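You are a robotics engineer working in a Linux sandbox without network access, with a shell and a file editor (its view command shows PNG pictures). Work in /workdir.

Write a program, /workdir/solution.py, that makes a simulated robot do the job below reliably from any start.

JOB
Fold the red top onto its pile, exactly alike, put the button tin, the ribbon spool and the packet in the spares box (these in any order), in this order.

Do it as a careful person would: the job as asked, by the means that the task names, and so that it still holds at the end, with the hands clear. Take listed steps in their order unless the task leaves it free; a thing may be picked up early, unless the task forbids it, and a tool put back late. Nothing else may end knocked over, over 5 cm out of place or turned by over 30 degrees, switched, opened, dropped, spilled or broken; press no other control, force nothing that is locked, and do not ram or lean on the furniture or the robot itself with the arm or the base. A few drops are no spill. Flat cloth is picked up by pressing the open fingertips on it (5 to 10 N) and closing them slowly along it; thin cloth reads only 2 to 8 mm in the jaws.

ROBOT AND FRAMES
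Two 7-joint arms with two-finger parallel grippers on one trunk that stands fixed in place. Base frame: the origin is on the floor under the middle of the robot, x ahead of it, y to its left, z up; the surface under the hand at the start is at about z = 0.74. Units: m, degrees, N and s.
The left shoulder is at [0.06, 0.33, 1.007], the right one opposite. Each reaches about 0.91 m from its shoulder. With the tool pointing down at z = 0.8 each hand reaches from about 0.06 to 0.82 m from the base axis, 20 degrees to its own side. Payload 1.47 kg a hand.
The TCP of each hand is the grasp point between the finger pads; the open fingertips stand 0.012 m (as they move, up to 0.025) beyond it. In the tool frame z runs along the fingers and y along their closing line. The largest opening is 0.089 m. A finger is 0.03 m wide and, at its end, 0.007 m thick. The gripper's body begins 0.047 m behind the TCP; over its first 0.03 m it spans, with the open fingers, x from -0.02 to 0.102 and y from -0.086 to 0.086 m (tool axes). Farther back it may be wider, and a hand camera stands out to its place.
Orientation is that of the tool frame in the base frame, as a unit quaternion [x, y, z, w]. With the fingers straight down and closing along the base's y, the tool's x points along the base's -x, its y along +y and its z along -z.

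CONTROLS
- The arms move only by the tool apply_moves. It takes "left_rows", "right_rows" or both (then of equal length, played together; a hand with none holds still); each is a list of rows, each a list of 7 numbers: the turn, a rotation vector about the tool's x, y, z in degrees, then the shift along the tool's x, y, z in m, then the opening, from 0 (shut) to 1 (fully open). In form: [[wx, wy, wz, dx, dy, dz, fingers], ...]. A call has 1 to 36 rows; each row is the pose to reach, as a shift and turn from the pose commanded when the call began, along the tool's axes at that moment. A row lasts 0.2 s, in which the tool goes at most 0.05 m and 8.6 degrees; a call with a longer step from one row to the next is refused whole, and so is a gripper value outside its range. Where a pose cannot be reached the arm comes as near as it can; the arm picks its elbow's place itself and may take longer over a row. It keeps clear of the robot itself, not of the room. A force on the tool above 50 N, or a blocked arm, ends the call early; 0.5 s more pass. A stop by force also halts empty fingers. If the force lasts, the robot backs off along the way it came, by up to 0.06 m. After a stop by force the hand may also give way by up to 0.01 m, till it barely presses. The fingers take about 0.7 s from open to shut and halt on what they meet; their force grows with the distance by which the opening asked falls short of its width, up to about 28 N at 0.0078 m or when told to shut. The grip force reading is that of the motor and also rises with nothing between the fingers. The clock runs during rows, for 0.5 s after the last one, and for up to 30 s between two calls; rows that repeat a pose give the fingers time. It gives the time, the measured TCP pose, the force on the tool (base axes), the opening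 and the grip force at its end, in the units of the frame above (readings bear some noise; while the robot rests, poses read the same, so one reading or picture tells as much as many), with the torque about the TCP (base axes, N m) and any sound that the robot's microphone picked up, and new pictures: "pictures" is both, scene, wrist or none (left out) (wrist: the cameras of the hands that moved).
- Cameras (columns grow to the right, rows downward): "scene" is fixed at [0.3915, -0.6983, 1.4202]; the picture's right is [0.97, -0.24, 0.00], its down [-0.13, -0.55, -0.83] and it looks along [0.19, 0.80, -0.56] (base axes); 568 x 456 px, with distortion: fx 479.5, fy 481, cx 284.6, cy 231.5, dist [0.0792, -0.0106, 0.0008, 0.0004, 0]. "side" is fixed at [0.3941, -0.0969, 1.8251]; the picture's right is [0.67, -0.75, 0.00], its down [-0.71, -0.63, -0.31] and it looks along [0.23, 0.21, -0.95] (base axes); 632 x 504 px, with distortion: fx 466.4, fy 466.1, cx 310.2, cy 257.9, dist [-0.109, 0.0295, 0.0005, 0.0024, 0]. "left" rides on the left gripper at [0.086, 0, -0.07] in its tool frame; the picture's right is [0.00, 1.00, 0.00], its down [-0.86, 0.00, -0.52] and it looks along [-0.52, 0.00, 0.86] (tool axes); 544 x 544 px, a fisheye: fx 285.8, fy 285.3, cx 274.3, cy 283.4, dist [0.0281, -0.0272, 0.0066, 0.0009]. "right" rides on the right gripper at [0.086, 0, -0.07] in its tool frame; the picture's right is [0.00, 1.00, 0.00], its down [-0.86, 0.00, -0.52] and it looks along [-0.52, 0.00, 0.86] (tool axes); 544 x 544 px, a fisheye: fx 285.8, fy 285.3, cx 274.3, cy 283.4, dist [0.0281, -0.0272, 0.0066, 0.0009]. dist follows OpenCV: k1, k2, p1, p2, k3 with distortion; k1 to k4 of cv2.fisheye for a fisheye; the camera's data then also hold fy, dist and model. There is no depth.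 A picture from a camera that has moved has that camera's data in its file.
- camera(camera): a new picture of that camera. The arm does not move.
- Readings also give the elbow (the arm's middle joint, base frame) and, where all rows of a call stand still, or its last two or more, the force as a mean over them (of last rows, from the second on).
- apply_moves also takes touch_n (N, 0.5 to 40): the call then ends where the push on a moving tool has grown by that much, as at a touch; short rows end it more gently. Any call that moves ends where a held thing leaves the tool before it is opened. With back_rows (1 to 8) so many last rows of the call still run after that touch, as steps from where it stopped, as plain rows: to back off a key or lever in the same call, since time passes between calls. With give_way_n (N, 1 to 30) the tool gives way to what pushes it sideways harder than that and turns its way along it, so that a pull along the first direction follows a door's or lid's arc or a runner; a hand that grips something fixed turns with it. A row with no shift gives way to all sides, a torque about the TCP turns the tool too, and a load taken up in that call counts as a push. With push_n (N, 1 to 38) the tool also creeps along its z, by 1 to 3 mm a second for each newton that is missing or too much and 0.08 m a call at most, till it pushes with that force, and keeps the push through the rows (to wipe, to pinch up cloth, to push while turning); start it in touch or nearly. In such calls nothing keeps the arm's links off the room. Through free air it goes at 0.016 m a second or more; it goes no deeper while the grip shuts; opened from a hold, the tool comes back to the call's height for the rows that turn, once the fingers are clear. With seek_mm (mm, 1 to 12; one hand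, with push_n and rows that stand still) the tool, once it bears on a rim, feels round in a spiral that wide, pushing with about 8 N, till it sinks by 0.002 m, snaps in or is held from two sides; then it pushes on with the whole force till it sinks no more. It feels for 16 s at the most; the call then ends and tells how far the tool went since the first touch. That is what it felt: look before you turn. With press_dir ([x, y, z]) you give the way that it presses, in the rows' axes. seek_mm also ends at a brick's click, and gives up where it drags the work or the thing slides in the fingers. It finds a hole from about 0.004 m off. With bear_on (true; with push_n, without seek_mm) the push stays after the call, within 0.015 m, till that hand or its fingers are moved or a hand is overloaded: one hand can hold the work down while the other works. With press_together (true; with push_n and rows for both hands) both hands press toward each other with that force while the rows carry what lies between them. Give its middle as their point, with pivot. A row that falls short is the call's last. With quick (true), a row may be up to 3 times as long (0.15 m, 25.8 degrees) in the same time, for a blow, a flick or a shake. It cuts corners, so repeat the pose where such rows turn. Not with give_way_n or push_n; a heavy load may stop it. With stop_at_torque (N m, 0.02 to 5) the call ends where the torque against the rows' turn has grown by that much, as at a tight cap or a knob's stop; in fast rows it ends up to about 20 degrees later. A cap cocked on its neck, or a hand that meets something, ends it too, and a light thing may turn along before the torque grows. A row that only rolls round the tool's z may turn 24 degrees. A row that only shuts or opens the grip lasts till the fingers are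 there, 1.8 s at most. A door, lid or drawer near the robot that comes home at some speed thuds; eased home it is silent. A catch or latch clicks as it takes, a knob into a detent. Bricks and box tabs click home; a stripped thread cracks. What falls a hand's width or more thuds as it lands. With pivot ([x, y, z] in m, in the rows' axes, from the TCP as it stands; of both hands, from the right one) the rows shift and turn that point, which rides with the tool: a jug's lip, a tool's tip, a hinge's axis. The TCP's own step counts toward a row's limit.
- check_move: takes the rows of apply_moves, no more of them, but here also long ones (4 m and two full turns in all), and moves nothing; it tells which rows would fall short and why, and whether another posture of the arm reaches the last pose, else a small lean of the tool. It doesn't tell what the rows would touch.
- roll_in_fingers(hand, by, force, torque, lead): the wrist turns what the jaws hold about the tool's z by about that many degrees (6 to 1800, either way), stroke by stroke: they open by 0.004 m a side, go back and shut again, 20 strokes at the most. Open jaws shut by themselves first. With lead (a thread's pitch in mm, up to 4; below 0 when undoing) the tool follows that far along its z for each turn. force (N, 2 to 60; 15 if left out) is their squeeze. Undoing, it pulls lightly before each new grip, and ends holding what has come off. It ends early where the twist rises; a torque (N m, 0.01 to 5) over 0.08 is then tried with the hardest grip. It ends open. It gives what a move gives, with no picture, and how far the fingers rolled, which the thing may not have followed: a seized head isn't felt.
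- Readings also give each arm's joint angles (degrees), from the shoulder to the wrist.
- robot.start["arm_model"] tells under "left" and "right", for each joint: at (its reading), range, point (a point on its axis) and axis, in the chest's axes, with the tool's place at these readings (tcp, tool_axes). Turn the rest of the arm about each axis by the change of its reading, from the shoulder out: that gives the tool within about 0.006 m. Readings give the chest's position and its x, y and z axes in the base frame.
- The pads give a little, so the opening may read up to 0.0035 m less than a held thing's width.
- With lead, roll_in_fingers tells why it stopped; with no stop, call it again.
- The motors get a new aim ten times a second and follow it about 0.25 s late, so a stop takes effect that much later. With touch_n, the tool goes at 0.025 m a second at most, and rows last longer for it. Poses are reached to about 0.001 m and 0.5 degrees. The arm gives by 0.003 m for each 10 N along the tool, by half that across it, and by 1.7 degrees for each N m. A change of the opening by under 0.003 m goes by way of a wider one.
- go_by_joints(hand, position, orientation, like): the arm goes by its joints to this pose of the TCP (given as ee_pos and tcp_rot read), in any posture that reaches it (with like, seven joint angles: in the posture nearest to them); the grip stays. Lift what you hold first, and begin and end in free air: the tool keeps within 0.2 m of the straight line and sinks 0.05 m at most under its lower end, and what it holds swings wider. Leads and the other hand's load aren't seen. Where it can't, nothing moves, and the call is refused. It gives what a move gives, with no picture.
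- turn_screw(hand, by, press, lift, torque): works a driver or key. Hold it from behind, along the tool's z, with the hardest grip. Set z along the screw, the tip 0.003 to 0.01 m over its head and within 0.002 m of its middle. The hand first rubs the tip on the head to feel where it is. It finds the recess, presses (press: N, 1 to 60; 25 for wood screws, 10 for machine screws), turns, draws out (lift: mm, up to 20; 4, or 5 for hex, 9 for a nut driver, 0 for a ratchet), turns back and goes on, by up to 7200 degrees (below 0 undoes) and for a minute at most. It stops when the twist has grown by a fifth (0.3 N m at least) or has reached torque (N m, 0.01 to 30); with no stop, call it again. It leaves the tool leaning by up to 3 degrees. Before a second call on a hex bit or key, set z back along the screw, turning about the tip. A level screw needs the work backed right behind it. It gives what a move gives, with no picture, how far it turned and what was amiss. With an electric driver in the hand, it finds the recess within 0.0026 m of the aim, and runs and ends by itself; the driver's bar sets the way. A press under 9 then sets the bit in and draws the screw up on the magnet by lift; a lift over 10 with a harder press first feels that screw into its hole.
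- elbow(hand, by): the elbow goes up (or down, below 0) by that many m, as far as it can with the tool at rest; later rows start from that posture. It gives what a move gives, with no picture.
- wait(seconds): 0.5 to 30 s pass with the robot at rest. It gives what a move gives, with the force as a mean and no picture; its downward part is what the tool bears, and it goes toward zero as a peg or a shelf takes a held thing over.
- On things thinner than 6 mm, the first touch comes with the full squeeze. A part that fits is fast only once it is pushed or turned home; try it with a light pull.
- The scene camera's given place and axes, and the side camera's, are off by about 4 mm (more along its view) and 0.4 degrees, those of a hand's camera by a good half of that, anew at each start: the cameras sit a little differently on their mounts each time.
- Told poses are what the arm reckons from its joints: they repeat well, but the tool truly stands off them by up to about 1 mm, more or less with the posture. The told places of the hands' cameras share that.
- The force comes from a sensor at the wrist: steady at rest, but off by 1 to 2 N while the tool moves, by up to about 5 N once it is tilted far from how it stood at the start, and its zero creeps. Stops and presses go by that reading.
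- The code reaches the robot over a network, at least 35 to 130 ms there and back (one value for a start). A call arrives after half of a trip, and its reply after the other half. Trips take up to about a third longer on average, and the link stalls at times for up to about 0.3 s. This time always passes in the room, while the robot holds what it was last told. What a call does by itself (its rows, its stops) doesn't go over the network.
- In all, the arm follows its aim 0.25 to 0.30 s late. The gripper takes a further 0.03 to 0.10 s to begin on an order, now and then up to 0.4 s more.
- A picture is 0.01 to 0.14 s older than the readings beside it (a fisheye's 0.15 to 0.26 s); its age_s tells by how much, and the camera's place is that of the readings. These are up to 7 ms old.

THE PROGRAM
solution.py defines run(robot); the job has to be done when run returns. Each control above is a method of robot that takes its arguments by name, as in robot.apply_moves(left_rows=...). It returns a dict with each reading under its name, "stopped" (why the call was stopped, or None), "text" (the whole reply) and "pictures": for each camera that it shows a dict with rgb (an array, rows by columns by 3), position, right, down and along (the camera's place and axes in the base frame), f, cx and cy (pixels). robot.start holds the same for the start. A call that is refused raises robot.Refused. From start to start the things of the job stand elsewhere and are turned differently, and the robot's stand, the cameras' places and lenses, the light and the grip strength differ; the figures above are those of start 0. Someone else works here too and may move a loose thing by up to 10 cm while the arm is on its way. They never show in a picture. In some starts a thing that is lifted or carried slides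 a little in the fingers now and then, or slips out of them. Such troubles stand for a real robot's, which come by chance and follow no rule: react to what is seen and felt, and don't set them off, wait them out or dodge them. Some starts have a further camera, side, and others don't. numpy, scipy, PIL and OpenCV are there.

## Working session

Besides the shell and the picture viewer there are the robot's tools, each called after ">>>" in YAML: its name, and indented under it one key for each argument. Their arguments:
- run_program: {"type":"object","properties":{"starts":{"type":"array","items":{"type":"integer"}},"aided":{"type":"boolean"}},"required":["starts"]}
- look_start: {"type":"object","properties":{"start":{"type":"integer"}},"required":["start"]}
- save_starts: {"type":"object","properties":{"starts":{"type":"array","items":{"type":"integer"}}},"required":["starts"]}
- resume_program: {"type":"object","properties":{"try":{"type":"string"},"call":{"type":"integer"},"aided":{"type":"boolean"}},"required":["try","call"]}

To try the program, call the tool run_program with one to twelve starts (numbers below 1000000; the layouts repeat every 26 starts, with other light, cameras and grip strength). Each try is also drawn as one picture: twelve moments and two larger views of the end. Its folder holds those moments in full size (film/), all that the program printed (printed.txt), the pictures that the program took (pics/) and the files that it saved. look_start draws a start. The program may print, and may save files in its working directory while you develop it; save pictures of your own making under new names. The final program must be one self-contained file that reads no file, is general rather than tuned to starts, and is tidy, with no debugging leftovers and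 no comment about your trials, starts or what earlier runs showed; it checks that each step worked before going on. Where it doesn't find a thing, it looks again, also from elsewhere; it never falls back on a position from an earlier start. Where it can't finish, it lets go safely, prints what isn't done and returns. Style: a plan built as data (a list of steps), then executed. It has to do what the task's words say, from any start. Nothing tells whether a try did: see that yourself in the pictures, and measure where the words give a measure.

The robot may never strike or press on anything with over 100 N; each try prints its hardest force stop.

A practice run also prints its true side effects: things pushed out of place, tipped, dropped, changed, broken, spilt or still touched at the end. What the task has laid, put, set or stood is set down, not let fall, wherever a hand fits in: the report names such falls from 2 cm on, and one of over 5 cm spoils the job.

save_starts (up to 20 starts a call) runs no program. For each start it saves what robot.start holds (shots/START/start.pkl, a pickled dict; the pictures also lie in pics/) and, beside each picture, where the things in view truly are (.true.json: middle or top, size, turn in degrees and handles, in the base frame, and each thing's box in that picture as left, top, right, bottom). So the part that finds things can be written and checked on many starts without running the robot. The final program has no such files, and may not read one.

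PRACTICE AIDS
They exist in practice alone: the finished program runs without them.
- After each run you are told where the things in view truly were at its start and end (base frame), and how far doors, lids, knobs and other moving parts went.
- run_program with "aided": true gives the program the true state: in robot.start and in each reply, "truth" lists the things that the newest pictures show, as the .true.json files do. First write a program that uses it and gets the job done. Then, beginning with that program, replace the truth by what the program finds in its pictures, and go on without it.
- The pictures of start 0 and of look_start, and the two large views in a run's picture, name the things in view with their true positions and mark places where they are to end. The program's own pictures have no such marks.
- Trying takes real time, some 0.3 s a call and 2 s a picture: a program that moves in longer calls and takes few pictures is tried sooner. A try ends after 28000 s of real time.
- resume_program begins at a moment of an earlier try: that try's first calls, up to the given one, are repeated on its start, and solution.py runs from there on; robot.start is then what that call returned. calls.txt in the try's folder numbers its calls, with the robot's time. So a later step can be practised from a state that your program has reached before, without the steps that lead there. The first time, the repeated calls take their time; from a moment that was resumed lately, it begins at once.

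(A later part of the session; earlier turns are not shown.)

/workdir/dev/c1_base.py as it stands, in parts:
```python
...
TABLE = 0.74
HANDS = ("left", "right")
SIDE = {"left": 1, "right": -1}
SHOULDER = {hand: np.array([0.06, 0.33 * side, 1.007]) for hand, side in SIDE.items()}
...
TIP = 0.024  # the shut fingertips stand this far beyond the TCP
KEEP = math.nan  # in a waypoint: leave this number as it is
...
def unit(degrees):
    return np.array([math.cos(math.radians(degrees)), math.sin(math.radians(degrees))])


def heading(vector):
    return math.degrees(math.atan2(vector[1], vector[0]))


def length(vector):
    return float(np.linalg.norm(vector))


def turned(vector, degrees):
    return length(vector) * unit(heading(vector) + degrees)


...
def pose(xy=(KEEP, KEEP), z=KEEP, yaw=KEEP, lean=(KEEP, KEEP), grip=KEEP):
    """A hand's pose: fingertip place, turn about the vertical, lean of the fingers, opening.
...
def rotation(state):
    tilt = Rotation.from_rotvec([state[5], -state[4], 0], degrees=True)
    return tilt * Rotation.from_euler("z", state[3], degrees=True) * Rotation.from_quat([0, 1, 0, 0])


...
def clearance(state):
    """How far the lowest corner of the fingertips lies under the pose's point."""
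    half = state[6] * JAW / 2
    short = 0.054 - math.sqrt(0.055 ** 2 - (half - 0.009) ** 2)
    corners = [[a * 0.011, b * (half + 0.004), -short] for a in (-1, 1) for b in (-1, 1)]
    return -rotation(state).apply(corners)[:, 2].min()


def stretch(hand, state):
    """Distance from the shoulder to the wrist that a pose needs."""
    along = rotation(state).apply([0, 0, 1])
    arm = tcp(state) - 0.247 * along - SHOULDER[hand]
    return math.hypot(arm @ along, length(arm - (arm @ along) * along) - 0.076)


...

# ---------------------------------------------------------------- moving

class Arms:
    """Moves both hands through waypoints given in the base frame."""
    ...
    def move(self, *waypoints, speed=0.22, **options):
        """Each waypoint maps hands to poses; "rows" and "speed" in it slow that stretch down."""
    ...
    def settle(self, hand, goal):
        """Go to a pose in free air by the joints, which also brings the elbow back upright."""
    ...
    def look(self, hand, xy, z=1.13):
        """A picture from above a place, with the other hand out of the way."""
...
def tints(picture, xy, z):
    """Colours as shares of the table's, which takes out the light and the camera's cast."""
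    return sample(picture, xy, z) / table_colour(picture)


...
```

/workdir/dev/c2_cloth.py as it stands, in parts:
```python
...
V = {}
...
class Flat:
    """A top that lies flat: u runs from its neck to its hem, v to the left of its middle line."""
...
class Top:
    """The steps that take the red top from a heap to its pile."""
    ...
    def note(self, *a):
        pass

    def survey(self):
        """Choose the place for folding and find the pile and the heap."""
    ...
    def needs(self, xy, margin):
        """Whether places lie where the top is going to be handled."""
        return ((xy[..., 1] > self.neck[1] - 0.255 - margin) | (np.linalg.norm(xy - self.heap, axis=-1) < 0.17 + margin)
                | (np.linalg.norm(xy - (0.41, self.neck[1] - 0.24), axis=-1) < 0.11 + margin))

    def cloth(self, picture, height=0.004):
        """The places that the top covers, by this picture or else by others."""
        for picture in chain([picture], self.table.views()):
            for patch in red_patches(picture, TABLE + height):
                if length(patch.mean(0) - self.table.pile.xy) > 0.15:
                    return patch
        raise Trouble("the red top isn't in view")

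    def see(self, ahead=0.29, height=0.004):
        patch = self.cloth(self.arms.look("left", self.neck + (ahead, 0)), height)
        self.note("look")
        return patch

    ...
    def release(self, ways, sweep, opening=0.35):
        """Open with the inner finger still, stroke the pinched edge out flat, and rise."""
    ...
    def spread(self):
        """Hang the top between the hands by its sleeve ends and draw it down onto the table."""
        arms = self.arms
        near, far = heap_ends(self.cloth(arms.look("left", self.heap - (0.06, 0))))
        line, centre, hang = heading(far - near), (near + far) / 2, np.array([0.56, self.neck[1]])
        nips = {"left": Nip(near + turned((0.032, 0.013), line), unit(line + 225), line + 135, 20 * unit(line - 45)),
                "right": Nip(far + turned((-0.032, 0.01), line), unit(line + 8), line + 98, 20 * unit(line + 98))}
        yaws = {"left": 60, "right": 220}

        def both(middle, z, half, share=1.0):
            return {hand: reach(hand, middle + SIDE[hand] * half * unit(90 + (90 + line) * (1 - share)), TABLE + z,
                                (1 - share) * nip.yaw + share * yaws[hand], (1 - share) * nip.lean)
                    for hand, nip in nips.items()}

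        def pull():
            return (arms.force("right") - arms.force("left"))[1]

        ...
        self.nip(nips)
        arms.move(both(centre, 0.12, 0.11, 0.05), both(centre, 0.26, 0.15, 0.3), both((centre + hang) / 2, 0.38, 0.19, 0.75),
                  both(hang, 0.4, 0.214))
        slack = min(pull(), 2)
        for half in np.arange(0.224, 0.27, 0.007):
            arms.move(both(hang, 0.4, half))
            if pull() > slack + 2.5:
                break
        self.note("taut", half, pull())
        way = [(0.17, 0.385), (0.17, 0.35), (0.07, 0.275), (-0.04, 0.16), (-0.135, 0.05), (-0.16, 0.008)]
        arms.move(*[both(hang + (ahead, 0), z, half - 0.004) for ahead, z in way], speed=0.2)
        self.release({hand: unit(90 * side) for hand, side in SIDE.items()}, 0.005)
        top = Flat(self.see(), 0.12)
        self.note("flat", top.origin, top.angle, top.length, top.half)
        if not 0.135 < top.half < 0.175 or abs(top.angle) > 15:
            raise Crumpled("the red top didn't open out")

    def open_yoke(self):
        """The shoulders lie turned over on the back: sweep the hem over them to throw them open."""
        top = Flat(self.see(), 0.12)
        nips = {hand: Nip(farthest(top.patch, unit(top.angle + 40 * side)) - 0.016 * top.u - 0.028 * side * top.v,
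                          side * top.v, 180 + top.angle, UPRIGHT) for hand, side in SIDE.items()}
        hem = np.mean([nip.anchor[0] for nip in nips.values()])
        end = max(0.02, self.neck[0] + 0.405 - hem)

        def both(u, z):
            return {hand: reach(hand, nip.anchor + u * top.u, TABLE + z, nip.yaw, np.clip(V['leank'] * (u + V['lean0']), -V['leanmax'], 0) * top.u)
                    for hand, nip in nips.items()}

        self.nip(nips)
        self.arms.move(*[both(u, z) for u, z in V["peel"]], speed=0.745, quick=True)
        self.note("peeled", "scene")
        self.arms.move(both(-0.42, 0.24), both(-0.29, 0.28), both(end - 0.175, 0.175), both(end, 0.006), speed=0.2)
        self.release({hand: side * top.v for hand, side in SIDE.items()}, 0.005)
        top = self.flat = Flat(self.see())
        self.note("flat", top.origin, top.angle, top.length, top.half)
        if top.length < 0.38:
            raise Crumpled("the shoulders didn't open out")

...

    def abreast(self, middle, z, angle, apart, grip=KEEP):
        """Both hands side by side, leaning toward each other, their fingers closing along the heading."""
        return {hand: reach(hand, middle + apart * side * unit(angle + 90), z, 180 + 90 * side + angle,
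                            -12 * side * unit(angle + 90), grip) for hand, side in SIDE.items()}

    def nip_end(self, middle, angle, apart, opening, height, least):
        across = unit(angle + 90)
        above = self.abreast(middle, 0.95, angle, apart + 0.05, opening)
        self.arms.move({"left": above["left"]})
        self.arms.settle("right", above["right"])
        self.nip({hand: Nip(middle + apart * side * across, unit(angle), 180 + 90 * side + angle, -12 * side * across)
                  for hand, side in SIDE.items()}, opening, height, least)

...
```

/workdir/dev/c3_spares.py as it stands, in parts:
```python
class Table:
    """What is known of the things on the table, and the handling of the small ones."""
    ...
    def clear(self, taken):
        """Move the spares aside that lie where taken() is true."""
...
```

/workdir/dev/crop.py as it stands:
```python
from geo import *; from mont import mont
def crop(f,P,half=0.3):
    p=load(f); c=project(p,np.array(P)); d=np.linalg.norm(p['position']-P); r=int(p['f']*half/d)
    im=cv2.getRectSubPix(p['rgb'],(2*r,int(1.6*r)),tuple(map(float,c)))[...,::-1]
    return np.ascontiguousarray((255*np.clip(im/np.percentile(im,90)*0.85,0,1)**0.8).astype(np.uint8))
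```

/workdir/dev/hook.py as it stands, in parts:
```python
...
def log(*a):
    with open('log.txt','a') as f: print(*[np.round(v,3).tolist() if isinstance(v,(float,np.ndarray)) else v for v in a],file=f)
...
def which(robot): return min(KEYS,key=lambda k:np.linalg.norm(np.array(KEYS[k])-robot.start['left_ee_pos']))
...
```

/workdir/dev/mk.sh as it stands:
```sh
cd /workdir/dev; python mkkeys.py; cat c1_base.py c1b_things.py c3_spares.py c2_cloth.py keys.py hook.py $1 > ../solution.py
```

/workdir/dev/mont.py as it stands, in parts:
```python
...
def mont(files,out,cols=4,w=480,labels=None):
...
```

```bash
cd /workdir/dev; python - <<'E'
s=open('c1_base.py').read()
a=s.index('def stretch('); b=s.index('# ---------------------------------------------------------------- moving')
s=s[:a]+'''def misfit(hand, state):
    """By how much a pose has the wrist too near to the shoulder, and by how much too far from it."""
    along = rotation(state).apply([0, 0, 1])
    arm = state[:3] - (TIP + 0.247) * along - SHOULDER[hand]
    stretch = math.hypot(arm @ along, length(arm - (arm @ along) * along) - 0.076)
    return max(0, 0.215 - length(arm)), max(0, stretch - 0.625)


def reach(hand, xy, z, yaw, lean=(0, 0), grip=KEEP, level=False):
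    """That pose, leaning as much more or less as the arm needs.

    With level, both fingertips stay at one height, and the hand turns if that is not enough.
    """
    out = unit(heading(xy - SHOULDER[hand][:2]))

    def leaning(more, swing):
        way = unit(yaw + swing) * np.sign(unit(yaw + swing) @ out) if level else out
        return pose(xy, z, yaw + swing, turned(lean, swing) + more * way, grip)

    def strain(option):
        return sum(map(abs, option)) + 3000 * sum(misfit(hand, leaning(*option)))

    options = product(range(-10, 18, 2), range(-40, 41, 10)) if level else product(range(-20, 42, 2), [0])
    state = leaning(*min(options, key=strain)) if strain((0, 0)) > 0 else leaning(0, 0)
    state[:2] -= out * max(0, misfit(hand, state)[1] - 0.005) * 1.1
    return state


'''+s[b:]
open('c1_base.py','w').write(s)
s=open('c2_cloth.py').read()
s=s.replace("np.array([0.56, self.neck[1]])","np.array([V['hang'], self.neck[1]])")
a=s.index("        way = [(0.17, 0.385)"); b=s.index("    def open_yoke")
s=s[:a]+'''        arms.move(*[both(np.array([x, hang[1]]), z, half - 0.004) for x, z in V['lay']], speed=0.2)
        self.release({hand: unit(90 * side) for hand, side in SIDE.items()}, 0.005)

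'''+s[b:]
s=s.replace('self.note("taut", half, pull())','self.note("taut", half, pull(), "scene")')
s=s.replace('''def abreast(self, middle, z, angle, apart, grip=KEEP):''','''def abreast(self, middle, z, angle, apart, grip=KEEP, pitch=0):''').replace("-12 * side * unit(angle + 90), grip)","pitch * unit(angle) - 12 * side * unit(angle + 90), grip)")
open('c2_cloth.py','w').write(s)
E
cat >> c1_base.py <<'E'

def pattern(picture, patch, z):
    """The places on a piece of red cloth where its yellow print shows."""
    places = patch[None, ::len(patch) // 30000 + 1]
    red, green, blue = tints(picture, places, z)[0].T
    return places[0, (green > 1.25 * blue) & (red > 1.4 * blue)]

E
cat > e14.py <<'E'

LAYA=[(0.73,0.385),(0.73,0.35),(0.63,0.275),(0.52,0.16),(0.425,0.05),(0.40,0.008)]
def LAYB(zt,back): return [(0.40,0.38),(0.42,0.33),(0.52,0.23),(0.63,zt+0.02),(0.63,zt),(0.63-0.45*back,0.72*zt),(0.63-0.9*back,0.04),(0.63-back,0.008)]
def shoulders(J,a,bite=0.022,peel=True,pitch=-15,end=0.25):
    A=J.arms; pic=A.look('left',J.neck+(0.29,0)); patch=J.cloth(pic); J.note('look'); pr=pattern(pic,patch,TABLE+0.01); mid=np.median(pr[:,1]) if len(pr)>30 else J.neck[1]
    xs=[patch[abs(patch[:,1]-mid-s*a)<0.003,0].max() for s in(-1,1)]; ang=-math.degrees(math.atan((xs[1]-xs[0])/(2*a))); J.note('edge',np.array(xs),mid,ang,len(pr))
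    x=np.mean(xs)-bite; J.nip_end(np.array([x,mid]),ang,a,0.45,0.004,0.001); y=J.neck[1]
    up=[(x-0.07,0.1),(x-0.14,0.22),(x-0.14,0.38)] if peel else [(x+0.02,0.1),(x+0.02,0.3)]
    A.move(*[J.abreast(np.array([X,y]),TABLE+z,0,a) for X,z in up+[(0.6,0.45),(0.68,0.445)]],speed=0.2); J.note('hang','scene')
    A.move(*[J.abreast(np.array([X,y]),TABLE+z,0,a,pitch=p) for X,z,p in [(0.68,0.42,0),(0.58,0.345,0),(0.44,0.2,0),(end+0.05,0.05,pitch),(end,0.011,pitch)]],speed=0.2)
    J.release({h:unit(180) for h in HANDS},0.012)
def flaponly(J,a,z,op=0.5,past=0.0):
    A=J.arms; pic=A.look('left',J.neck+(0.29,0)); patch=J.cloth(pic); J.note('look'); top=Flat(patch,0.12); pr=pattern(pic,patch,TABLE+0.015)
    e=np.percentile((pr-top.origin)@top.u,99); mid=np.median((pr-top.origin)@top.v); edge=e+0.045-0.45*(a-0.055); J.note('edge',e,mid,edge)
    ang=top.angle; G=J.abreast(top.at(edge,mid),0.95,ang,a+0.05,op); A.move({'left':G['left']}); A.settle('right',G['right'])
    def at(u,h,grip,p=0):
        G=J.abreast(top.at(u,mid),TABLE+h,ang,a,grip,p)
        for S in G.values(): S[2]+=clearance(S)
        return G
    if z: A.move(at(edge-0.003,0.05,op),{**at(edge-0.003,z,op),'rows':3},{**at(edge-0.025,z,0),'rows':6}); J.note('shut')
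    else: J.nip_end(top.at(edge-0.022,mid),ang,a,0.45,0.004,0.001)
    A.move(at(0.02,0.07,0),at(-0.05,0.08,0,-10),at(-edge-0.02,0.03,0,-25),at(-edge-0.04,0.008,0,-25),speed=0.12); J.note('over','scene')
    J.release({h:-top.u for h in HANDS},0.012)
VAR={28:(LAYB(0.13,0.10),shoulders,0.087),29:(LAYB(0.13,0.07),shoulders,0.11),30:(LAYB(0.145,0.13),shoulders,0.14),31:(LAYB(0.115,0.10),shoulders,0.175),
 32:(LAYB(0.13,0.04),shoulders,0.125,0.022,False),36:(LAYB(0.145,0.10),shoulders,0.075),50:(LAYB(0.13,0.10),shoulders,0.155,0.018,False,-30),45:(LAYB(0.13,0.13),shoulders,0.1,0.022,False),
 38:(LAYA,flaponly,0.08,0.005),39:(LAYA,flaponly,0.11,0.0045),40:(LAYA,flaponly,0.135,0.0055),37:(LAYA,flaponly,0.172,0)}
VAR[33]=VAR.pop(39); VAR[35]=VAR.pop(37)
def main(robot):
    s=which(robot); lay,f,*a=VAR[s]; V.update(lay=lay,hang=0.56 if lay is LAYA else 0.48); log(s,f.__name__,a)
    A=Arms(robot); T=Table(A); J=Top(A,T)
    J.survey()
    if s==50: T.clear(J.needs)
    J.spread()
    try: f(J,*a)
    except Exception:
        log(traceback.format_exc()[-500:]); A.move({h:pose(grip=0.5) for h in HANDS})
    top=Flat(J.see()); J.note("flat",top.origin,top.angle,top.length,top.half)
E
sh mk.sh e14.py; R=../runs/014_start3/pics; for s in 28 38 35; do NOSP=1 python fake.py $s $R/007_right.png $R/005_left.png $R/017_left.png $R/033_left.png $R/046_left.png | cut -c1-170 | tail -8; done
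```

```text
[look] 41/0
[edge] 41/0 [0.674, 0.682] 0.225 -2.632 5
[shut] 52/0 l:[0.66,0.312,0.746] y267 l[-1,-12] Fz0 w4.5 j0 r:[0.652,0.138,0.749] y87 l[1,28] Fz0 w4.5 j0
[hang] 56/0 l:[0.68,0.312,1.185] y270 l[18,-13] Fz0 w4.5 j0 r:[0.68,0.138,1.185] y90 l[30,35] Fz0 w4.5 j0 scene
[release] 60/0 l:[0.25,0.312,0.751] y270 l[-15,-12] Fz0 w4.5 j0 r:[0.25,0.138,0.751] y90 l[-15,12] Fz0 w4.5 j0
[look] 67/0
[flat] 67/0 [0.304, 0.244] -5.274 0.414 0.156

[look] 42/0
[edge] 42/0 0.053 0.016 0.087
[shut] 51/0 l:[0.441,0.325,0.748] y267 l[-1,-12] Fz0 w4.5 j0 r:[0.431,0.165,0.748] y87 l[1,12] Fz0 w4.5 j0
[over] 54/0 l:[0.253,0.336,0.752] y267 l[-26,-10] Fz0 w4.5 j0 r:[0.244,0.176,0.752] y87 l[-24,13] Fz0 w4.5 j0 scene
[release] 54/0 l:[0.253,0.336,0.752] y267 l[-26,-10] Fz0 w4.5 j0 r:[0.244,0.176,0.752] y87 l[-24,13] Fz0 w4.5 j0
[look] 61/0
[flat] 61/0 [0.304, 0.244] -5.274 0.414 0.156

[look] 42/0
[edge] 42/0 0.053 0.016 0.045
[shut] 56/0 l:[0.408,0.419,0.746] y267 l[-1,-12] Fz0 w4.5 j0 r:[0.388,0.076,0.746] y87 l[1,12] Fz0 w4.5 j0
[over] 59/0 l:[0.3,0.426,0.752] y267 l[-26,-10] Fz0 w4.5 j0 r:[0.28,0.082,0.752] y87 l[-24,13] Fz0 w4.5 j0 scene
[release] 59/0 l:[0.3,0.426,0.752] y267 l[-26,-10] Fz0 w4.5 j0 r:[0.28,0.082,0.752] y87 l[-24,13] Fz0 w4.5 j0
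[look] 65/0
[flat] 65/0 [0.304, 0.244] -5.274 0.414 0.156
```

```bash
cd /workdir/dev; python - <<'E'
s=open('e14.py').read()
s=s.replace("edge=e+0.045-0.45*(a-0.055); J.note('edge',e,mid,edge)","edge=e+0.052-0.33*(a-0.055); J.note('edge',e,mid,edge,len(pr))")
s=s.replace("(0.6,0.45),(0.68,0.445)","(0.58,0.45),(0.66,0.44)").replace("(0.68,0.42,0),(0.58,0.345,0),(0.44,0.2,0)","(0.66,0.42,0),(0.565,0.35,0),(0.43,0.205,0)").replace("end=0.25","end=0.245")
open('e14.py','w').write(s)
E
sh mk.sh e14.py; R=../runs/014_start3/pics; NOSP=1 python fake.py 35 $R/007_right.png $R/005_left.png $R/017_left.png $R/033_left.png $R/046_left.png | cut -c1-170 | tail -7
```

```text
[edge] 42/0 0.053 0.016 0.066 17
[shut] 56/0 l:[0.429,0.418,0.746] y267 l[-1,-12] Fz0 w4.5 j0 r:[0.409,0.074,0.746] y87 l[1,12] Fz0 w4.5 j0
[over] 59/0 l:[0.279,0.427,0.752] y267 l[-26,-10] Fz0 w4.5 j0 r:[0.259,0.083,0.752] y87 l[-24,13] Fz0 w4.5 j0 scene
[release] 59/0 l:[0.279,0.427,0.752] y267 l[-26,-10] Fz0 w4.5 j0 r:[0.259,0.083,0.752] y87 l[-24,13] Fz0 w4.5 j0
[look] 65/0
[flat] 65/0 [0.304, 0.244] -5.274 0.414 0.156
```

>>> run_program:
  starts: [28,29,30,31,32,36,45,50,38,33,40,35]
  aided: true

```text
start 28: the program ran to its end; ended at 74 s after 37 calls; force stops 0; side effects: none; picture: runs/019_start28/film.png
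truly, at the start (base frame, m): red top middle [0.399, 0.162, 0.772], its own corners (two of the hem, then the upper outer ends) [[0.384, 0.084, 0.741], [0.393, 0.156, 0.741], [0.506, 0.186, 0.741], [0.311, 0.128, 0.741]], the middle of its top edge [0.441, 0.238, 0.745], 20% lying open; button tin middle [0.512, -0.096, 0.756], turned 56.0 degrees; spares box top [0.61, -0.34, 0.753], turned -90.0 degrees; ribbon spool middle [0.675, -0.186, 0.761], turned -38.0 degrees; packet middle [0.596, -0.166, 0.759], turned -106.0 degrees; folded red top middle [0.353, -0.352, 0.801], turned -92.0 degrees; folded red top middle [0.359, -0.347, 0.78], turned -90.0 degrees; folded red top middle [0.353, -0.356, 0.759], turned -93.0 degrees; order board middle [0.353, -0.351, 0.744], turned -92.0 degrees
truly, at the end (base frame, m): red top middle [0.325, 0.256, 0.752], its own corners (two of the hem, then the upper outer ends) [[0.367, 0.388, 0.75], [0.496, 0.338, 0.742], [0.368, 0.05, 0.753], [0.319, 0.395, 0.756]], the middle of its top edge [0.205, 0.198, 0.742], 52% lying open; button tin middle [0.512, -0.096, 0.756], turned 56.0 degrees; spares box top [0.61, -0.34, 0.753], turned -90.0 degrees; ribbon spool middle [0.675, -0.186, 0.761], turned -38.0 degrees; packet middle [0.596, -0.166, 0.759], turned -106.0 degrees; folded red top middle [0.353, -0.352, 0.801], turned -92.0 degrees; folded red top middle [0.359, -0.347, 0.78], turned -90.0 degrees; folded red top middle [0.353, -0.356, 0.759], turned -93.0 degrees; order board middle [0.353, -0.351, 0.744], turned -92.0 degrees; spares box middle [0.61, -0.34, 0.766], turned -90.0 degrees; spares board middle [0.61, -0.26, 0.744], turned -90.0 degrees

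start 29: the program ran to its end; ended at 72 s after 36 calls; force stops 0; side effects: none; picture: runs/019_start29/film.png
truly, at the start (base frame, m): red top middle [0.403, 0.052, 0.772], its own corners (two of the hem, then the upper outer ends) [[0.409, -0.027, 0.741], [0.399, 0.045, 0.741], [0.5, 0.103, 0.741], [0.327, -0.005, 0.741]], the middle of its top edge [0.423, 0.136, 0.745], 21% lying open; button tin middle [0.667, -0.219, 0.759], turned -37.0 degrees; spares box top [0.61, -0.34, 0.753], turned -90.0 degrees; ribbon spool middle [0.515, -0.117, 0.758], turned 86.0 degrees; packet middle [0.58, -0.212, 0.759], turned -164.0 degrees; folded red top middle [0.368, -0.356, 0.801], turned -90.0 degrees; folded red top middle [0.375, -0.351, 0.78], turned -89.0 degrees; folded red top middle [0.368, -0.359, 0.759], turned -92.0 degrees; order board middle [0.368, -0.356, 0.744], turned -90.0 degrees
truly, at the end (base frame, m): red top middle [0.284, 0.219, 0.75], its own corners (two of the hem, then the upper outer ends) [[0.391, 0.372, 0.75], [0.409, 0.077, 0.751], [0.313, 0.007, 0.748], [0.256, 0.443, 0.743]], the middle of its top edge [0.205, 0.212, 0.746], 48% lying open; button tin middle [0.667, -0.219, 0.759], turned -37.0 degrees; spares box top [0.61, -0.34, 0.753], turned -90.0 degrees; ribbon spool middle [0.515, -0.117, 0.758], turned 86.0 degrees; packet middle [0.58, -0.212, 0.759], turned -164.0 degrees; folded red top middle [0.368, -0.356, 0.801], turned -90.0 degrees; folded red top middle [0.375, -0.351, 0.78], turned -89.0 degrees; folded red top middle [0.368, -0.359, 0.759], turned -92.0 degrees; order board middle [0.368, -0.356, 0.744], turned -90.0 degrees; spares box middle [0.61, -0.34, 0.766], turned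 -90.0 degrees; spares board middle [0.61, -0.26, 0.744], turned -90.0 degrees

start 30: the program ran to its end; ended at 70 s after 36 calls; force stops 0; side effects: none; picture: runs/019_start30/film.png
truly, at the start (base frame, m): red top middle [0.48, -0.005, 0.772], its own corners (two of the hem, then the upper outer ends) [[0.484, -0.084, 0.741], [0.476, -0.012, 0.741], [0.578, 0.044, 0.741], [0.403, -0.06, 0.741]], the middle of its top edge [0.502, 0.079, 0.745], 21% lying open; button tin middle [0.6, -0.132, 0.75], turned -13.0 degrees; spares box top [0.655, -0.413, 0.753], turned 175.0 degrees; ribbon spool middle [0.701, -0.123, 0.752], turned -156.0 degrees; packet middle [0.667, -0.253, 0.759], turned 128.0 degrees; folded red top middle [0.365, -0.411, 0.801], turned -88.0 degrees; folded red top middle [0.373, -0.404, 0.78], turned -87.0 degrees; folded red top middle [0.367, -0.412, 0.759], turned -90.0 degrees; order board middle [0.365, -0.41, 0.744], turned -88.0 degrees; spares board middle [0.61, -0.36, 0.744], turned -90.0 degrees; spares box middle [0.655, -0.413, 0.766], turned 175.0 degrees
truly, at the end (base frame, m): red top middle [0.302, 0.123, 0.751], its own corners (two of the hem, then the upper outer ends) [[0.43, 0.207, 0.742], [0.363, -0.056, 0.745], [0.404, -0.031, 0.749], [0.295, 0.341, 0.743]], the middle of its top edge [0.306, 0.202, 0.742], 43% lying open; button tin middle [0.6, -0.132, 0.75], turned -13.0 degrees; spares box top [0.655, -0.413, 0.753], turned 175.0 degrees; ribbon spool middle [0.701, -0.123, 0.752], turned -156.0 degrees; packet middle [0.667, -0.253, 0.759], turned 128.0 degrees; folded red top middle [0.365, -0.411, 0.801], turned -88.0 degrees; folded red top middle [0.373, -0.404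, 0.78], turned -87.0 degrees; folded red top middle [0.367, -0.412, 0.759], turned -90.0 degrees; order board middle [0.365, -0.41, 0.744], turned -88.0 degrees; spares board middle [0.61, -0.36, 0.744], turned -90.0 degrees; spares box middle [0.655, -0.413, 0.766], turned 175.0 degrees

start 31: the program ran to its end; ended at 75 s after 35 calls; force stops 0; side effects: none; picture: runs/019_start31/film.png
truly, at the start (base frame, m): red top middle [0.401, 0.075, 0.772], its own corners (two of the hem, then the upper outer ends) [[0.414, -0.003, 0.741], [0.398, 0.068, 0.741], [0.495, 0.134, 0.741], [0.33, 0.013, 0.741]], the middle of its top edge [0.416, 0.161, 0.745], 21% lying open; button tin middle [0.549, -0.124, 0.758], turned -154.0 degrees; spares box top [0.628, -0.364, 0.753], turned -84.0 degrees; ribbon spool middle [0.599, -0.239, 0.761], turned -65.0 degrees; packet middle [0.743, -0.17, 0.75], turned 86.0 degrees; folded red top middle [0.351, -0.345, 0.801], turned -91.0 degrees; folded red top middle [0.357, -0.34, 0.78], turned -90.0 degrees; folded red top middle [0.351, -0.348, 0.759], turned -93.0 degrees; order board middle [0.351, -0.344, 0.744], turned -91.0 degrees; spares board middle [0.621, -0.285, 0.744], turned -84.0 degrees; spares box middle [0.628, -0.364, 0.766], turned -84.0 degrees
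truly, at the end (base frame, m): red top middle [0.285, 0.19, 0.75], its own corners (two of the hem, then the upper outer ends) [[0.497, 0.247, 0.742], [0.36, -0.016, 0.743], [0.256, 0.033, 0.75], [0.262, 0.436, 0.758]], the middle of its top edge [0.273, 0.216, 0.776], 57% lying open; button tin middle [0.549, -0.124, 0.758], turned -154.0 degrees; spares box top [0.628, -0.364, 0.753], turned -84.0 degrees; ribbon spool middle [0.599, -0.239, 0.761], turned -65.0 degrees; packet middle [0.743, -0.17, 0.75], turned 86.0 degrees; folded red top middle [0.351, -0.345, 0.801], turned -91.0 degrees; folded red top middle [0.357, -0.34, 0.78], turned -90.0 degrees; folded red top middle [0.351, -0.348, 0.759], turned -93.0 degrees; order board middle [0.351, -0.344, 0.744], turned -91.0 degrees; spares box middle [0.628, -0.364, 0.766], turned -84.0 degrees; spares board middle [0.621, -0.285, 0.744], turned -84.0 degrees

start 32: the program ran to its end; ended at 71 s after 35 calls; force stops 0; side effects: none; picture: runs/019_start32/film.png
truly, at the start (base frame, m): red top middle [0.425, 0.044, 0.772], its own corners (two of the hem, then the upper outer ends) [[0.419, -0.035, 0.741], [0.421, 0.038, 0.741], [0.529, 0.08, 0.741], [0.342, 0.0, 0.741]], the middle of its top edge [0.458, 0.124, 0.745], 21% lying open; button tin middle [0.618, -0.281, 0.759], turned 31.0 degrees; spares box top [0.661, -0.4, 0.753], turned 88.0 degrees; ribbon spool middle [0.723, -0.142, 0.752], turned 128.0 degrees; packet middle [0.76, -0.267, 0.75], turned 53.0 degrees; folded red top middle [0.356, -0.426, 0.801], turned -89.0 degrees; folded red top middle [0.364, -0.419, 0.78], turned -88.0 degrees; folded red top middle [0.356, -0.428, 0.759], turned -90.0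 degrees; order board middle [0.355, -0.425, 0.744], turned -89.0 degrees
truly, at the end (base frame, m): red top middle [0.365, 0.162, 0.749], its own corners (two of the hem, then the upper outer ends) [[0.524, 0.285, 0.742], [0.568, 0.044, 0.742], [0.278, -0.045, 0.746], [0.334, 0.321, 0.753]], the middle of its top edge [0.28, 0.151, 0.757], 75% lying open; button tin middle [0.618, -0.281, 0.759], turned 31.0 degrees; spares box top [0.661, -0.4, 0.753], turned 88.0 degrees; ribbon spool middle [0.723, -0.142, 0.752], turned 128.0 degrees; packet middle [0.76, -0.267, 0.75], turned 53.0 degrees; folded red top middle [0.356, -0.426, 0.801], turned -89.0 degrees; folded red top middle [0.364, -0.419, 0.78], turned -88.0 degrees; folded red top middle [0.356, -0.428, 0.759], turned -90.0 degrees; order board middle [0.355, -0.425, 0.744], turned -89.0 degrees; spares board middle [0.61, -0.36, 0.744], turned -90.0 degrees; spares box middle [0.661, -0.4, 0.766], turned 88.0 degrees

start 36: the program ran to its end; ended at 63 s after 30 calls; force stops 0; side effects: none; picture: runs/019_start36/film.png
truly, at the start (base frame, m): red top middle [0.393, 0.054, 0.772], its own corners (two of the hem, then the upper outer ends) [[0.41, -0.023, 0.741], [0.391, 0.047, 0.741], [0.483, 0.119, 0.741], [0.326, -0.012, 0.741]], the middle of its top edge [0.402, 0.141, 0.745], 21% lying open; button tin middle [0.755, -0.261, 0.75], turned 8.0 degrees; spares box top [0.604, -0.26, 0.753], turned 179.0 degrees; ribbon spool middle [0.753, -0.165, 0.752], turned -160.0 degrees; packet middle [0.58, -0.105, 0.759], turned -120.0 degrees; folded red top middle [0.357, -0.333, 0.801], turned -95.0 degrees; folded red top middle [0.363, -0.331, 0.78], turned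 -94.0 degrees; folded red top middle [0.356, -0.339, 0.759], turned -97.0 degrees; order board middle [0.357, -0.332, 0.744], turned -95.0 degrees
truly, at the end (base frame, m): red top middle [0.527, 0.254, 0.75], its own corners (two of the hem, then the upper outer ends) [[0.472, 0.412, 0.742], [0.447, 0.109, 0.745], [0.51, 0.03, 0.745], [0.525, 0.465, 0.743]], the middle of its top edge [0.594, 0.234, 0.749], 40% lying open; button tin middle [0.755, -0.261, 0.75], turned 8.0 degrees; spares box top [0.604, -0.26, 0.753], turned 179.0 degrees; ribbon spool middle [0.753, -0.165, 0.752], turned -160.0 degrees; packet middle [0.58, -0.105, 0.759], turned -120.0 degrees; folded red top middle [0.357, -0.333, 0.801], turned -95.0 degrees; folded red top middle [0.363, -0.331, 0.78], turned -94.0 degrees; folded red top middle [0.356, -0.339, 0.759], turned -97.0 degrees; order board middle [0.357, -0.332, 0.744], turned -95.0 degrees; spares box middle [0.604, -0.26, 0.766], turned 179.0 degrees; spares board middle [0.613, -0.255, 0.744], turned -89.0 degrees
failed

start 45: the program ran to its end; ended at 72 s after 35 calls; force stops 0; side effects: none; picture: runs/019_start45/film.png
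truly, at the start (base frame, m): red top middle [0.398, 0.151, 0.772], its own corners (two of the hem, then the upper outer ends) [[0.375, 0.075, 0.741], [0.392, 0.146, 0.741], [0.508, 0.164, 0.741], [0.307, 0.126, 0.741]], the middle of its top edge [0.448, 0.222, 0.745], 20% lying open; button tin middle [0.665, -0.097, 0.759], turned -19.0 degrees; spares box top [0.612, -0.332, 0.753], turned -91.0 degrees; ribbon spool middle [0.763, -0.2, 0.752], turned -177.0 degrees; packet middle [0.648, -0.211, 0.759], turned -152.0 degrees; folded red top middle [0.366, -0.332, 0.801], turned -87.0 degrees; folded red top middle [0.373, -0.324, 0.78], turned -86.0 degrees; folded red top middle [0.368, -0.333, 0.759], turned -89.0 degrees
truly, at the end (base frame, m): red top middle [0.331, 0.201, 0.747], its own corners (two of the hem, then the upper outer ends) [[0.385, 0.34, 0.769], [0.376, 0.066, 0.75], [0.409, 0.005, 0.752], [0.396, 0.386, 0.753]], the middle of its top edge [0.464, 0.215, 0.742], 55% lying open; button tin middle [0.665, -0.097, 0.759], turned -19.0 degrees; spares box top [0.612, -0.332, 0.753], turned -91.0 degrees; ribbon spool middle [0.763, -0.2, 0.752], turned -177.0 degrees; packet middle [0.648, -0.211, 0.759], turned -152.0 degrees; folded red top middle [0.366, -0.332, 0.801], turned -87.0 degrees; folded red top middle [0.373, -0.324, 0.78], turned -86.0 degrees; folded red top middle [0.368, -0.333, 0.759], turned -89.0 degrees; order board middle [0.365, -0.331, 0.744], turned -88.0 degrees; spares box middle [0.612, -0.332, 0.766], turned -91.0 degrees; spares board middle [0.613, -0.252, 0.744], turned -91.0 degrees

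start 50: the program ran to its end; ended at 96 s after 45 calls; force stops 1, the hardest at 50 N; side effects: spares kit is still touched; red top is still touched; picture: runs/019_start50/film.png
truly, at the start (base frame, m): red top middle [0.377, 0.241, 0.772], its own corners (two of the hem, then the upper outer ends) [[0.348, 0.167, 0.741], [0.371, 0.236, 0.741], [0.487, 0.244, 0.741], [0.284, 0.223, 0.741]], the middle of its top edge [0.432, 0.307, 0.745], 20% lying open; button tin middle [0.742, -0.161, 0.75], turned 94.0 degrees; spares box top [0.61, -0.24, 0.753], turned -90.0 degrees; ribbon spool middle [0.632, -0.018, 0.761], turned 4.0 degrees; packet middle [0.526, -0.009, 0.759], turned 35.0 degrees; folded red top middle [0.357, -0.23, 0.801], turned -93.0 degrees; folded red top middle [0.363, -0.226, 0.78], turned -92.0 degrees; folded red top middle [0.357, -0.234, 0.759], turned -94.0 degrees
truly, at the end (base frame, m): red top middle [0.55, 0.265, 0.749], its own corners (two of the hem, then the upper outer ends) [[0.477, 0.427, 0.742], [0.468, 0.114, 0.744], [0.538, 0.024, 0.744], [0.531, 0.449, 0.743]], the middle of its top edge [0.623, 0.251, 0.754], 41% lying open; button tin middle [0.742, -0.161, 0.75], turned 94.0 degrees; spares box top [0.61, -0.24, 0.753], turned -90.0 degrees; ribbon spool middle [0.775, -0.259, 0.752], turned 3.0 degrees; packet middle [0.603, -0.102, 0.759], turned 36.0 degrees; spares board middle [0.61, -0.16, 0.744], turned -90.0 degrees; spares box middle [0.61, -0.24, 0.766], turned -90.0 degrees; folded red top middle [0.363, -0.226, 0.78], turned -92.0 degrees; order board middle [0.357, -0.229, 0.744], turned -93.0 degrees; folded red top middle [0.357, -0.23, 0.801], turned -93.0 degrees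; folded red top middle [0.357, -0.234, 0.759], turned -94.0 degrees
failed

start 38: the program ran to its end; ended at 67 s after 33 calls; force stops 0; side effects: red top is still touched; picture: runs/019_start38/film.png
truly, at the start (base frame, m): red top middle [0.397, -0.05, 0.772], its own corners (two of the hem, then the upper outer ends) [[0.397, -0.13, 0.741], [0.393, -0.057, 0.741], [0.498, -0.007, 0.741], [0.317, -0.101, 0.741]], the middle of its top edge [0.424, 0.032, 0.745], 20% lying open; button tin middle [0.62, -0.125, 0.75], turned 67.0 degrees; spares box top [0.615, -0.456, 0.753], turned -98.0 degrees; ribbon spool middle [0.713, -0.136, 0.752], turned 157.0 degrees; packet middle [0.663, -0.331, 0.759], turned -99.0 degrees; folded red top middle [0.354, -0.428, 0.801], turned -91.0 degrees; folded red top middle [0.361, -0.423, 0.78], turned -90.0 degrees; folded red top middle [0.354, -0.431, 0.759], turned -92.0 degrees; order board middle [0.354, -0.427, 0.744], turned -91.0 degrees
truly, at the end (base frame, m): red top middle [0.242, 0.151, 0.75], its own corners (two of the hem, then the upper outer ends) [[0.323, 0.3, 0.742], [0.313, -0.005, 0.742], [0.229, -0.049, 0.749], [0.292, 0.366, 0.757]], the middle of its top edge [0.163, 0.169, 0.736], 41% lying open; button tin middle [0.62, -0.125, 0.75], turned 67.0 degrees; spares box top [0.615, -0.456, 0.753], turned -98.0 degrees; ribbon spool middle [0.713, -0.136, 0.752], turned 157.0 degrees; packet middle [0.663, -0.331, 0.759], turned -99.0 degrees; folded red top middle [0.354, -0.428, 0.801], turned -91.0 degrees; folded red top middle [0.361, -0.423, 0.78], turned -90.0 degrees; folded red top middle [0.354, -0.431, 0.759], turned -92.0 degrees; order board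 middle [0.354, -0.427, 0.744], turned -91.0 degrees; spares board middle [0.626, -0.376, 0.744], turned -98.0 degrees; spares box middle [0.615, -0.456, 0.766], turned -98.0 degrees

start 33: the program ran to its end; ended at 69 s after 35 calls; force stops 0; side effects: none; picture: runs/019_start33/film.png
truly, at the start (base frame, m): red top middle [0.421, 0.094, 0.772], its own corners (two of the hem, then the upper outer ends) [[0.414, 0.015, 0.741], [0.417, 0.088, 0.741], [0.526, 0.128, 0.741], [0.337, 0.052, 0.741]], the middle of its top edge [0.456, 0.174, 0.745], 20% lying open; button tin middle [0.76, -0.208, 0.75], turned 102.0 degrees; spares box top [0.618, -0.347, 0.753], turned -89.0 degrees; ribbon spool middle [0.594, -0.159, 0.761], turned 117.0 degrees; packet middle [0.764, 0.033, 0.75], turned -21.0 degrees; folded red top middle [0.356, -0.349, 0.801], turned -95.0 degrees; folded red top middle [0.362, -0.347, 0.78], turned -94.0 degrees
truly, at the end (base frame, m): red top middle [0.39, 0.225, 0.747], its own corners (two of the hem, then the upper outer ends) [[0.614, 0.341, 0.743], [0.564, 0.053, 0.742], [0.272, 0.053, 0.749], [0.428, 0.397, 0.758]], the middle of its top edge [0.271, 0.216, 0.746], 79% lying open; button tin middle [0.76, -0.208, 0.75], turned 102.0 degrees; spares box top [0.618, -0.347, 0.753], turned -89.0 degrees; ribbon spool middle [0.594, -0.159, 0.761], turned 117.0 degrees; packet middle [0.764, 0.033, 0.75], turned -21.0 degrees; folded red top middle [0.356, -0.349, 0.801], turned -95.0 degrees; folded red top middle [0.362, -0.347, 0.78], turned -94.0 degrees; folded red top middle [0.356, -0.355, 0.759], turned -96.0 degrees; order board middle [0.356, -0.348, 0.744], turned -95.0 degrees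; spares box middle [0.618, -0.347, 0.766], turned -89.0 degrees; spares board middle [0.617, -0.267, 0.744], turned -89.0 degrees

start 40: the program ran to its end; ended at 67 s after 34 calls; force stops 0; side effects: red top is still touched; picture: runs/019_start40/film.png
truly, at the start (base frame, m): red top middle [0.418, 0.098, 0.772], its own corners (two of the hem, then the upper outer ends) [[0.413, 0.019, 0.741], [0.414, 0.092, 0.741], [0.522, 0.135, 0.741], [0.335, 0.053, 0.741]], the middle of its top edge [0.45, 0.179, 0.745], 21% lying open; button tin middle [0.569, -0.209, 0.759], turned 163.0 degrees; spares box top [0.631, -0.403, 0.753], turned -89.0 degrees; ribbon spool middle [0.597, -0.077, 0.752], turned 104.0 degrees; packet middle [0.759, -0.215, 0.75], turned 28.0 degrees; folded red top middle [0.36, -0.397, 0.801], turned -85.0 degrees; folded red top middle [0.367, -0.387, 0.78], turned -84.0 degrees; folded red top middle [0.362, -0.395, 0.759], turned -86.0 degrees; order board middle [0.36, -0.396, 0.744], turned -85.0 degrees; spares board middle [0.629, -0.323, 0.744], turned -89.0 degrees; spares box middle [0.631, -0.403, 0.766], turned -89.0 degrees
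truly, at the end (base frame, m): red top middle [0.315, 0.161, 0.751], its own corners (two of the hem, then the upper outer ends) [[0.513, 0.111, 0.744], [0.291, 0.011, 0.742], [0.174, 0.022, 0.732], [0.427, 0.368, 0.742]], the middle of its top edge [0.304, 0.159, 0.755], 53% lying open; button tin middle [0.569, -0.209, 0.759], turned 163.0 degrees; spares box top [0.631, -0.403, 0.753], turned -89.0 degrees; ribbon spool middle [0.597, -0.077, 0.752], turned 104.0 degrees; packet middle [0.759, -0.215, 0.75], turned 28.0 degrees; folded red top middle [0.36, -0.397, 0.801], turned -85.0 degrees; folded red top middle [0.367, -0.387, 0.78], turned -84.0 degrees; folded red top middle [0.362, -0.395, 0.759], turned -86.0 degrees; order board middle [0.36, -0.396, 0.744], turned -85.0 degrees; spares board middle [0.629, -0.323, 0.744], turned -89.0 degrees; spares box middle [0.631, -0.403, 0.766], turned -89.0 degrees

start 35: the program ran to its end; ended at 64 s after 35 calls; force stops 0; side effects: none; picture: runs/019_start35/film.png
truly, at the start (base frame, m): red top middle [0.469, 0.046, 0.772], its own corners (two of the hem, then the upper outer ends) [[0.484, -0.032, 0.741], [0.467, 0.038, 0.741], [0.561, 0.107, 0.741], [0.4, -0.019, 0.741]], the middle of its top edge [0.481, 0.132, 0.745], 21% lying open; button tin middle [0.619, 0.054, 0.75], turned -93.0 degrees; spares box top [0.639, -0.295, 0.753], turned -167.0 degrees; ribbon spool middle [0.703, -0.157, 0.759], turned -31.0 degrees; packet middle [0.529, -0.103, 0.759], turned 20.0 degrees; folded red top middle [0.348, -0.36, 0.801], turned -87.0 degrees; folded red top middle [0.355, -0.352, 0.78], turned -86.0 degrees; folded red top middle [0.351, -0.36, 0.759], turned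 -88.0 degrees; order board middle [0.348, -0.359, 0.744], turned -87.0 degrees
truly, at the end (base frame, m): red top middle [0.443, 0.23, 0.749], its own corners (two of the hem, then the upper outer ends) [[0.633, 0.35, 0.743], [0.576, 0.059, 0.743], [0.381, 0.025, 0.749], [0.39, 0.453, 0.752]], the middle of its top edge [0.46, 0.239, 0.748], 61% lying open; button tin middle [0.619, 0.054, 0.75], turned -93.0 degrees; spares box top [0.639, -0.295, 0.753], turned -167.0 degrees; ribbon spool middle [0.703, -0.157, 0.759], turned -31.0 degrees; packet middle [0.529, -0.103, 0.759], turned 20.0 degrees; folded red top middle [0.348, -0.36, 0.801], turned -87.0 degrees; folded red top middle [0.355, -0.352, 0.78], turned -86.0 degrees; folded red top middle [0.351, -0.36, 0.759], turned -88.0 degrees; order board middle [0.348, -0.359, 0.744], turned -87.0 degrees; spares board middle [0.61, -0.26, 0.744], turned -90.0 degrees; spares box middle [0.639, -0.295, 0.766], turned -167.0 degrees
```

```bash
cd /workdir/dev; W=225 python show.py 019 0,1; for s in 28 29 30 31 32 36 45 50 38 33 40 35; do echo "$s $(grep '\[shut\]' ../runs/019_start$s/log.txt | tail -1 | grep -o 'w[0-9.]*' | tr '\n' ' ') $(grep -E '^<run|Error' ../runs/019_start$s/log.txt | head -1 | cut -c1-150)"; done; grep -A1 taut ../runs/019_start{28,29,33}/log.txt | cut -c28-220
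```

```text
28 w3.2 w2.8  
29 w4.0 w2.9  
30 w2.2 w3.7  
31 w2.0 w2.9  
32 w3.0 w3.0  
36 w2.4 w0.0  <run_path>.Trouble: the fingers caught too little cloth
45 w3.6 w3.2  
50 w5.1 w2.7  <run_path>.Trouble: stopped in row 19 (right hand): the force on the tool passed its limit at 50 N (the readings are from after the stop); the command
38 w4.3 w5.3  
33 w0.0 w2.4  
40 w0.0 w3.2  
35 w0.0 w3.6  <run_path>.Trouble: the fingers caught too little cloth
:[taut] 33/282 l:[0.48,0.463,1.14] y60 l[0,0] Fz-0 w3.2 j-45 r:[0.48,-0.013,1.14] y220 l[0,0] Fz0 w2.8 j30 0.238 3.6 scene
-   top [[0.477,0.349,0.847],[0.45,0.059,0.86],[0.489,0.0,1.127],[0.476,0.468,1.125]] neck [0.487, 0.233, 1.057] open 0.18 z 1.161

:[taut] 31/286 l:[0.48,0.47,1.14] y60 l[0,0] Fz-0 w3.2 j-59 r:[0.48,-0.02,1.14] y220 l[0,0] Fz-0 w3.2 j24 0.245 5.2 scene
-   top [[0.484,0.365,0.85],[0.452,0.069,0.854],[0.492,-0.008,1.133],[0.478,0.471,1.133]] neck [0.513, 0.224, 1.07] open 0.2 z 1.152

:[taut] 34/311 l:[0.56,0.463,1.14] y60 l[0,0] Fz0 w2.8 j120 r:[0.56,-0.013,1.14] y220 l[7,4] Fz-0 w2.4 j23 0.238 4.2 scene
-   top [[0.56,0.363,0.847],[0.524,0.067,0.857],[0.563,0.001,1.126],[0.555,0.463,1.127]] neck [0.581, 0.235, 1.063] open 0.2 z 1.151
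```

View /workdir/dev/a.png

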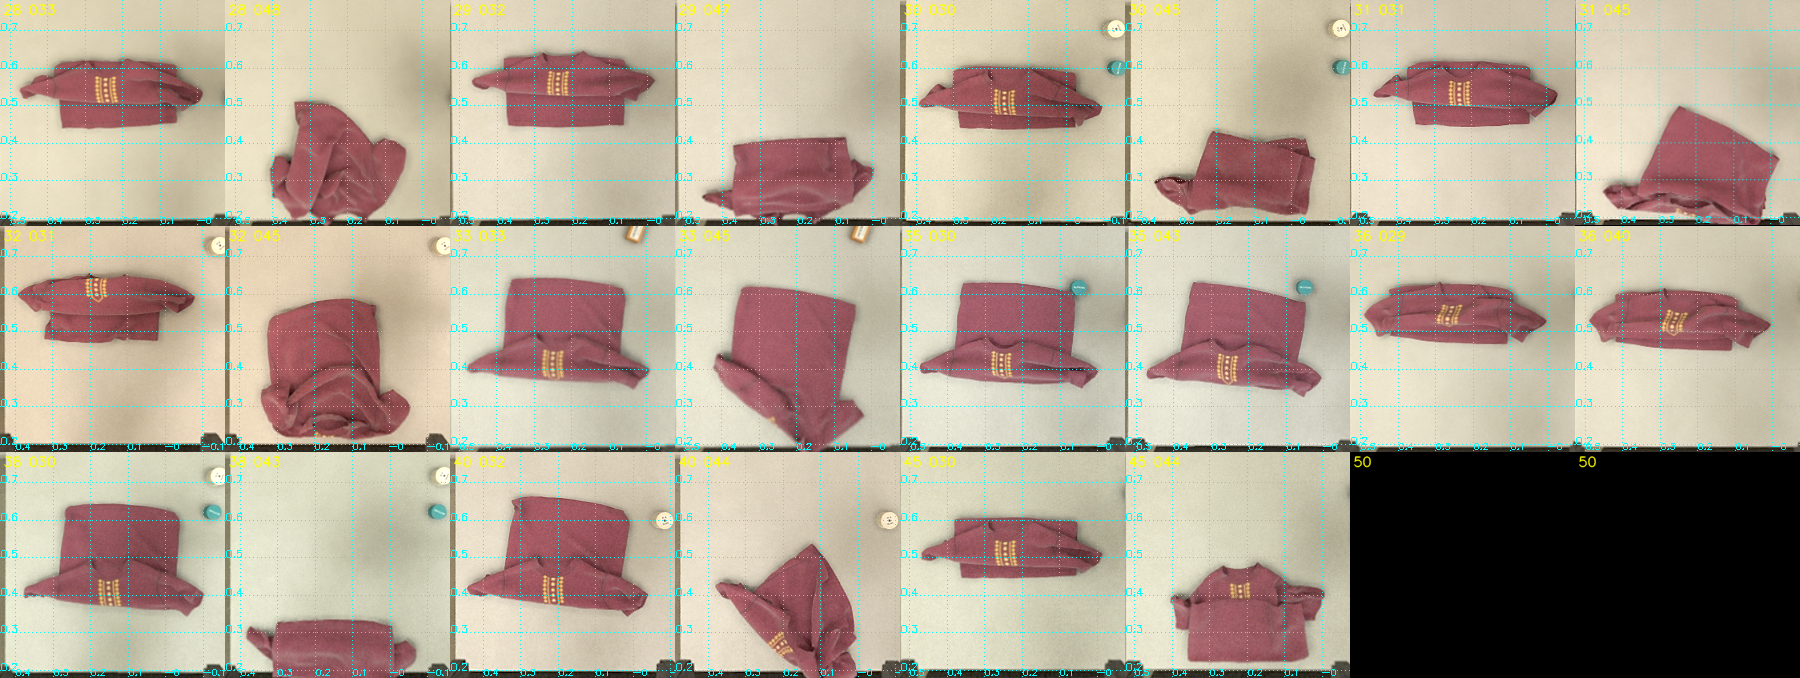

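```bash
cd /workdir/dev; python - <<'E'
from crop import *
ims=[];L=[]
import re
for d in ['014_start3','014_start6','014_start22','014_start19','015_start12','015_start15','015_start14','018_start28','018_start36','018_start31']:
    f=sorted(glob.glob(f'../runs/{d}/pics/*_scene.png'))[1]
    t=open(f'../runs/{d}/log.txt').read(); t=t[t.index('[peeled]'):]; n=eval(re.search(r'neck (\[.*?\])',t).group(1)); print(d,t.split('\n')[0][9:50],t.split('\n')[1][7:])
    ims.append(crop(f,[n[0]+0.02,n[1],0.86],0.3)); L.append(d)
mont(ims,'a.png',5,360,L)
E
```

```text
014_start3 62/818 l:[0.223,0.366,0.974] y177 l[-24,1 [[0.243,0.365,0.974],[0.221,0.116,0.962],[0.268,0.026,0.746],[0.293,0.462,0.75]] neck [0.312, 0.237, 0.742] open 0.37 z 0.998
014_start6 60/775 l:[0.227,0.265,0.961] y176 l[-23,2 [[0.246,0.265,0.959],[0.232,0.016,0.951],[0.3,-0.062,0.758],[0.3,0.351,0.75]] neck [0.307, 0.146, 0.742] open 0.33 z 0.985
014_start22 114/866 l:[0.226,0.369,0.972] y177 l[-24, [[0.246,0.368,0.969],[0.229,0.119,0.963],[0.301,0.017,0.745],[0.298,0.464,0.754]] neck [0.277, 0.241, 0.741] open 0.39 z 0.994
014_start19 57/752 l:[0.23,0.349,0.988] y176 l[-23,2] [[0.253,0.347,0.986],[0.231,0.102,0.979],[0.272,0.027,0.763],[0.282,0.455,0.741]] neck [0.288, 0.223, 0.742] open 0.35 z 1.011
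015_start12 47/544 l:[0.18,0.266,1.08] y174 l[-24,3]  [[0.197,0.264,1.081],[0.177,0.039,1.07],[0.116,-0.007,0.806],[0.143,0.315,0.819]] neck [0.199, 0.153, 0.742] open 0.21 z 1.109
015_start15 48/562 l:[0.18,0.237,1.09] y179 l[-24,0]  [[0.2,0.234,1.079],[0.17,0.0,1.078],[0.099,-0.039,0.806],[0.122,0.281,0.818]] neck [0.163, 0.132, 0.725] open 0.19 z 1.11
015_start14 49/598 l:[0.124,0.271,1.11] y188 l[-24,-3 [[0.146,0.275,1.109],[0.157,0.025,1.101],[0.102,-0.048,0.844],[0.148,0.34,0.828]] neck [0.114, 0.151, 0.751] open 0.19 z 1.138
018_start28 60/719 l:[0.166,0.356,0.9] y175 l[-22,2]  [[0.182,0.355,0.891],[0.159,0.124,0.893],[0.263,0.017,0.749],[0.255,0.446,0.741]] neck [0.281, 0.237, 0.746] open 0.44 z 0.921
018_start36 56/693 l:[0.176,0.392,0.83] y174 l[-23,2] [[0.189,0.39,0.824],[0.154,0.138,0.824],[0.279,0.041,0.746],[0.361,0.463,0.763]] neck [0.307, 0.245, 0.742] open 0.48 z 0.85
018_start31 62/703 l:[0.143,0.383,0.83] y174 l[-23,3] [[0.161,0.382,0.834],[0.154,0.149,0.826],[0.279,0.026,0.744],[0.312,0.471,0.747]] neck [0.278, 0.256, 0.742] open 0.45 z 0.864
```

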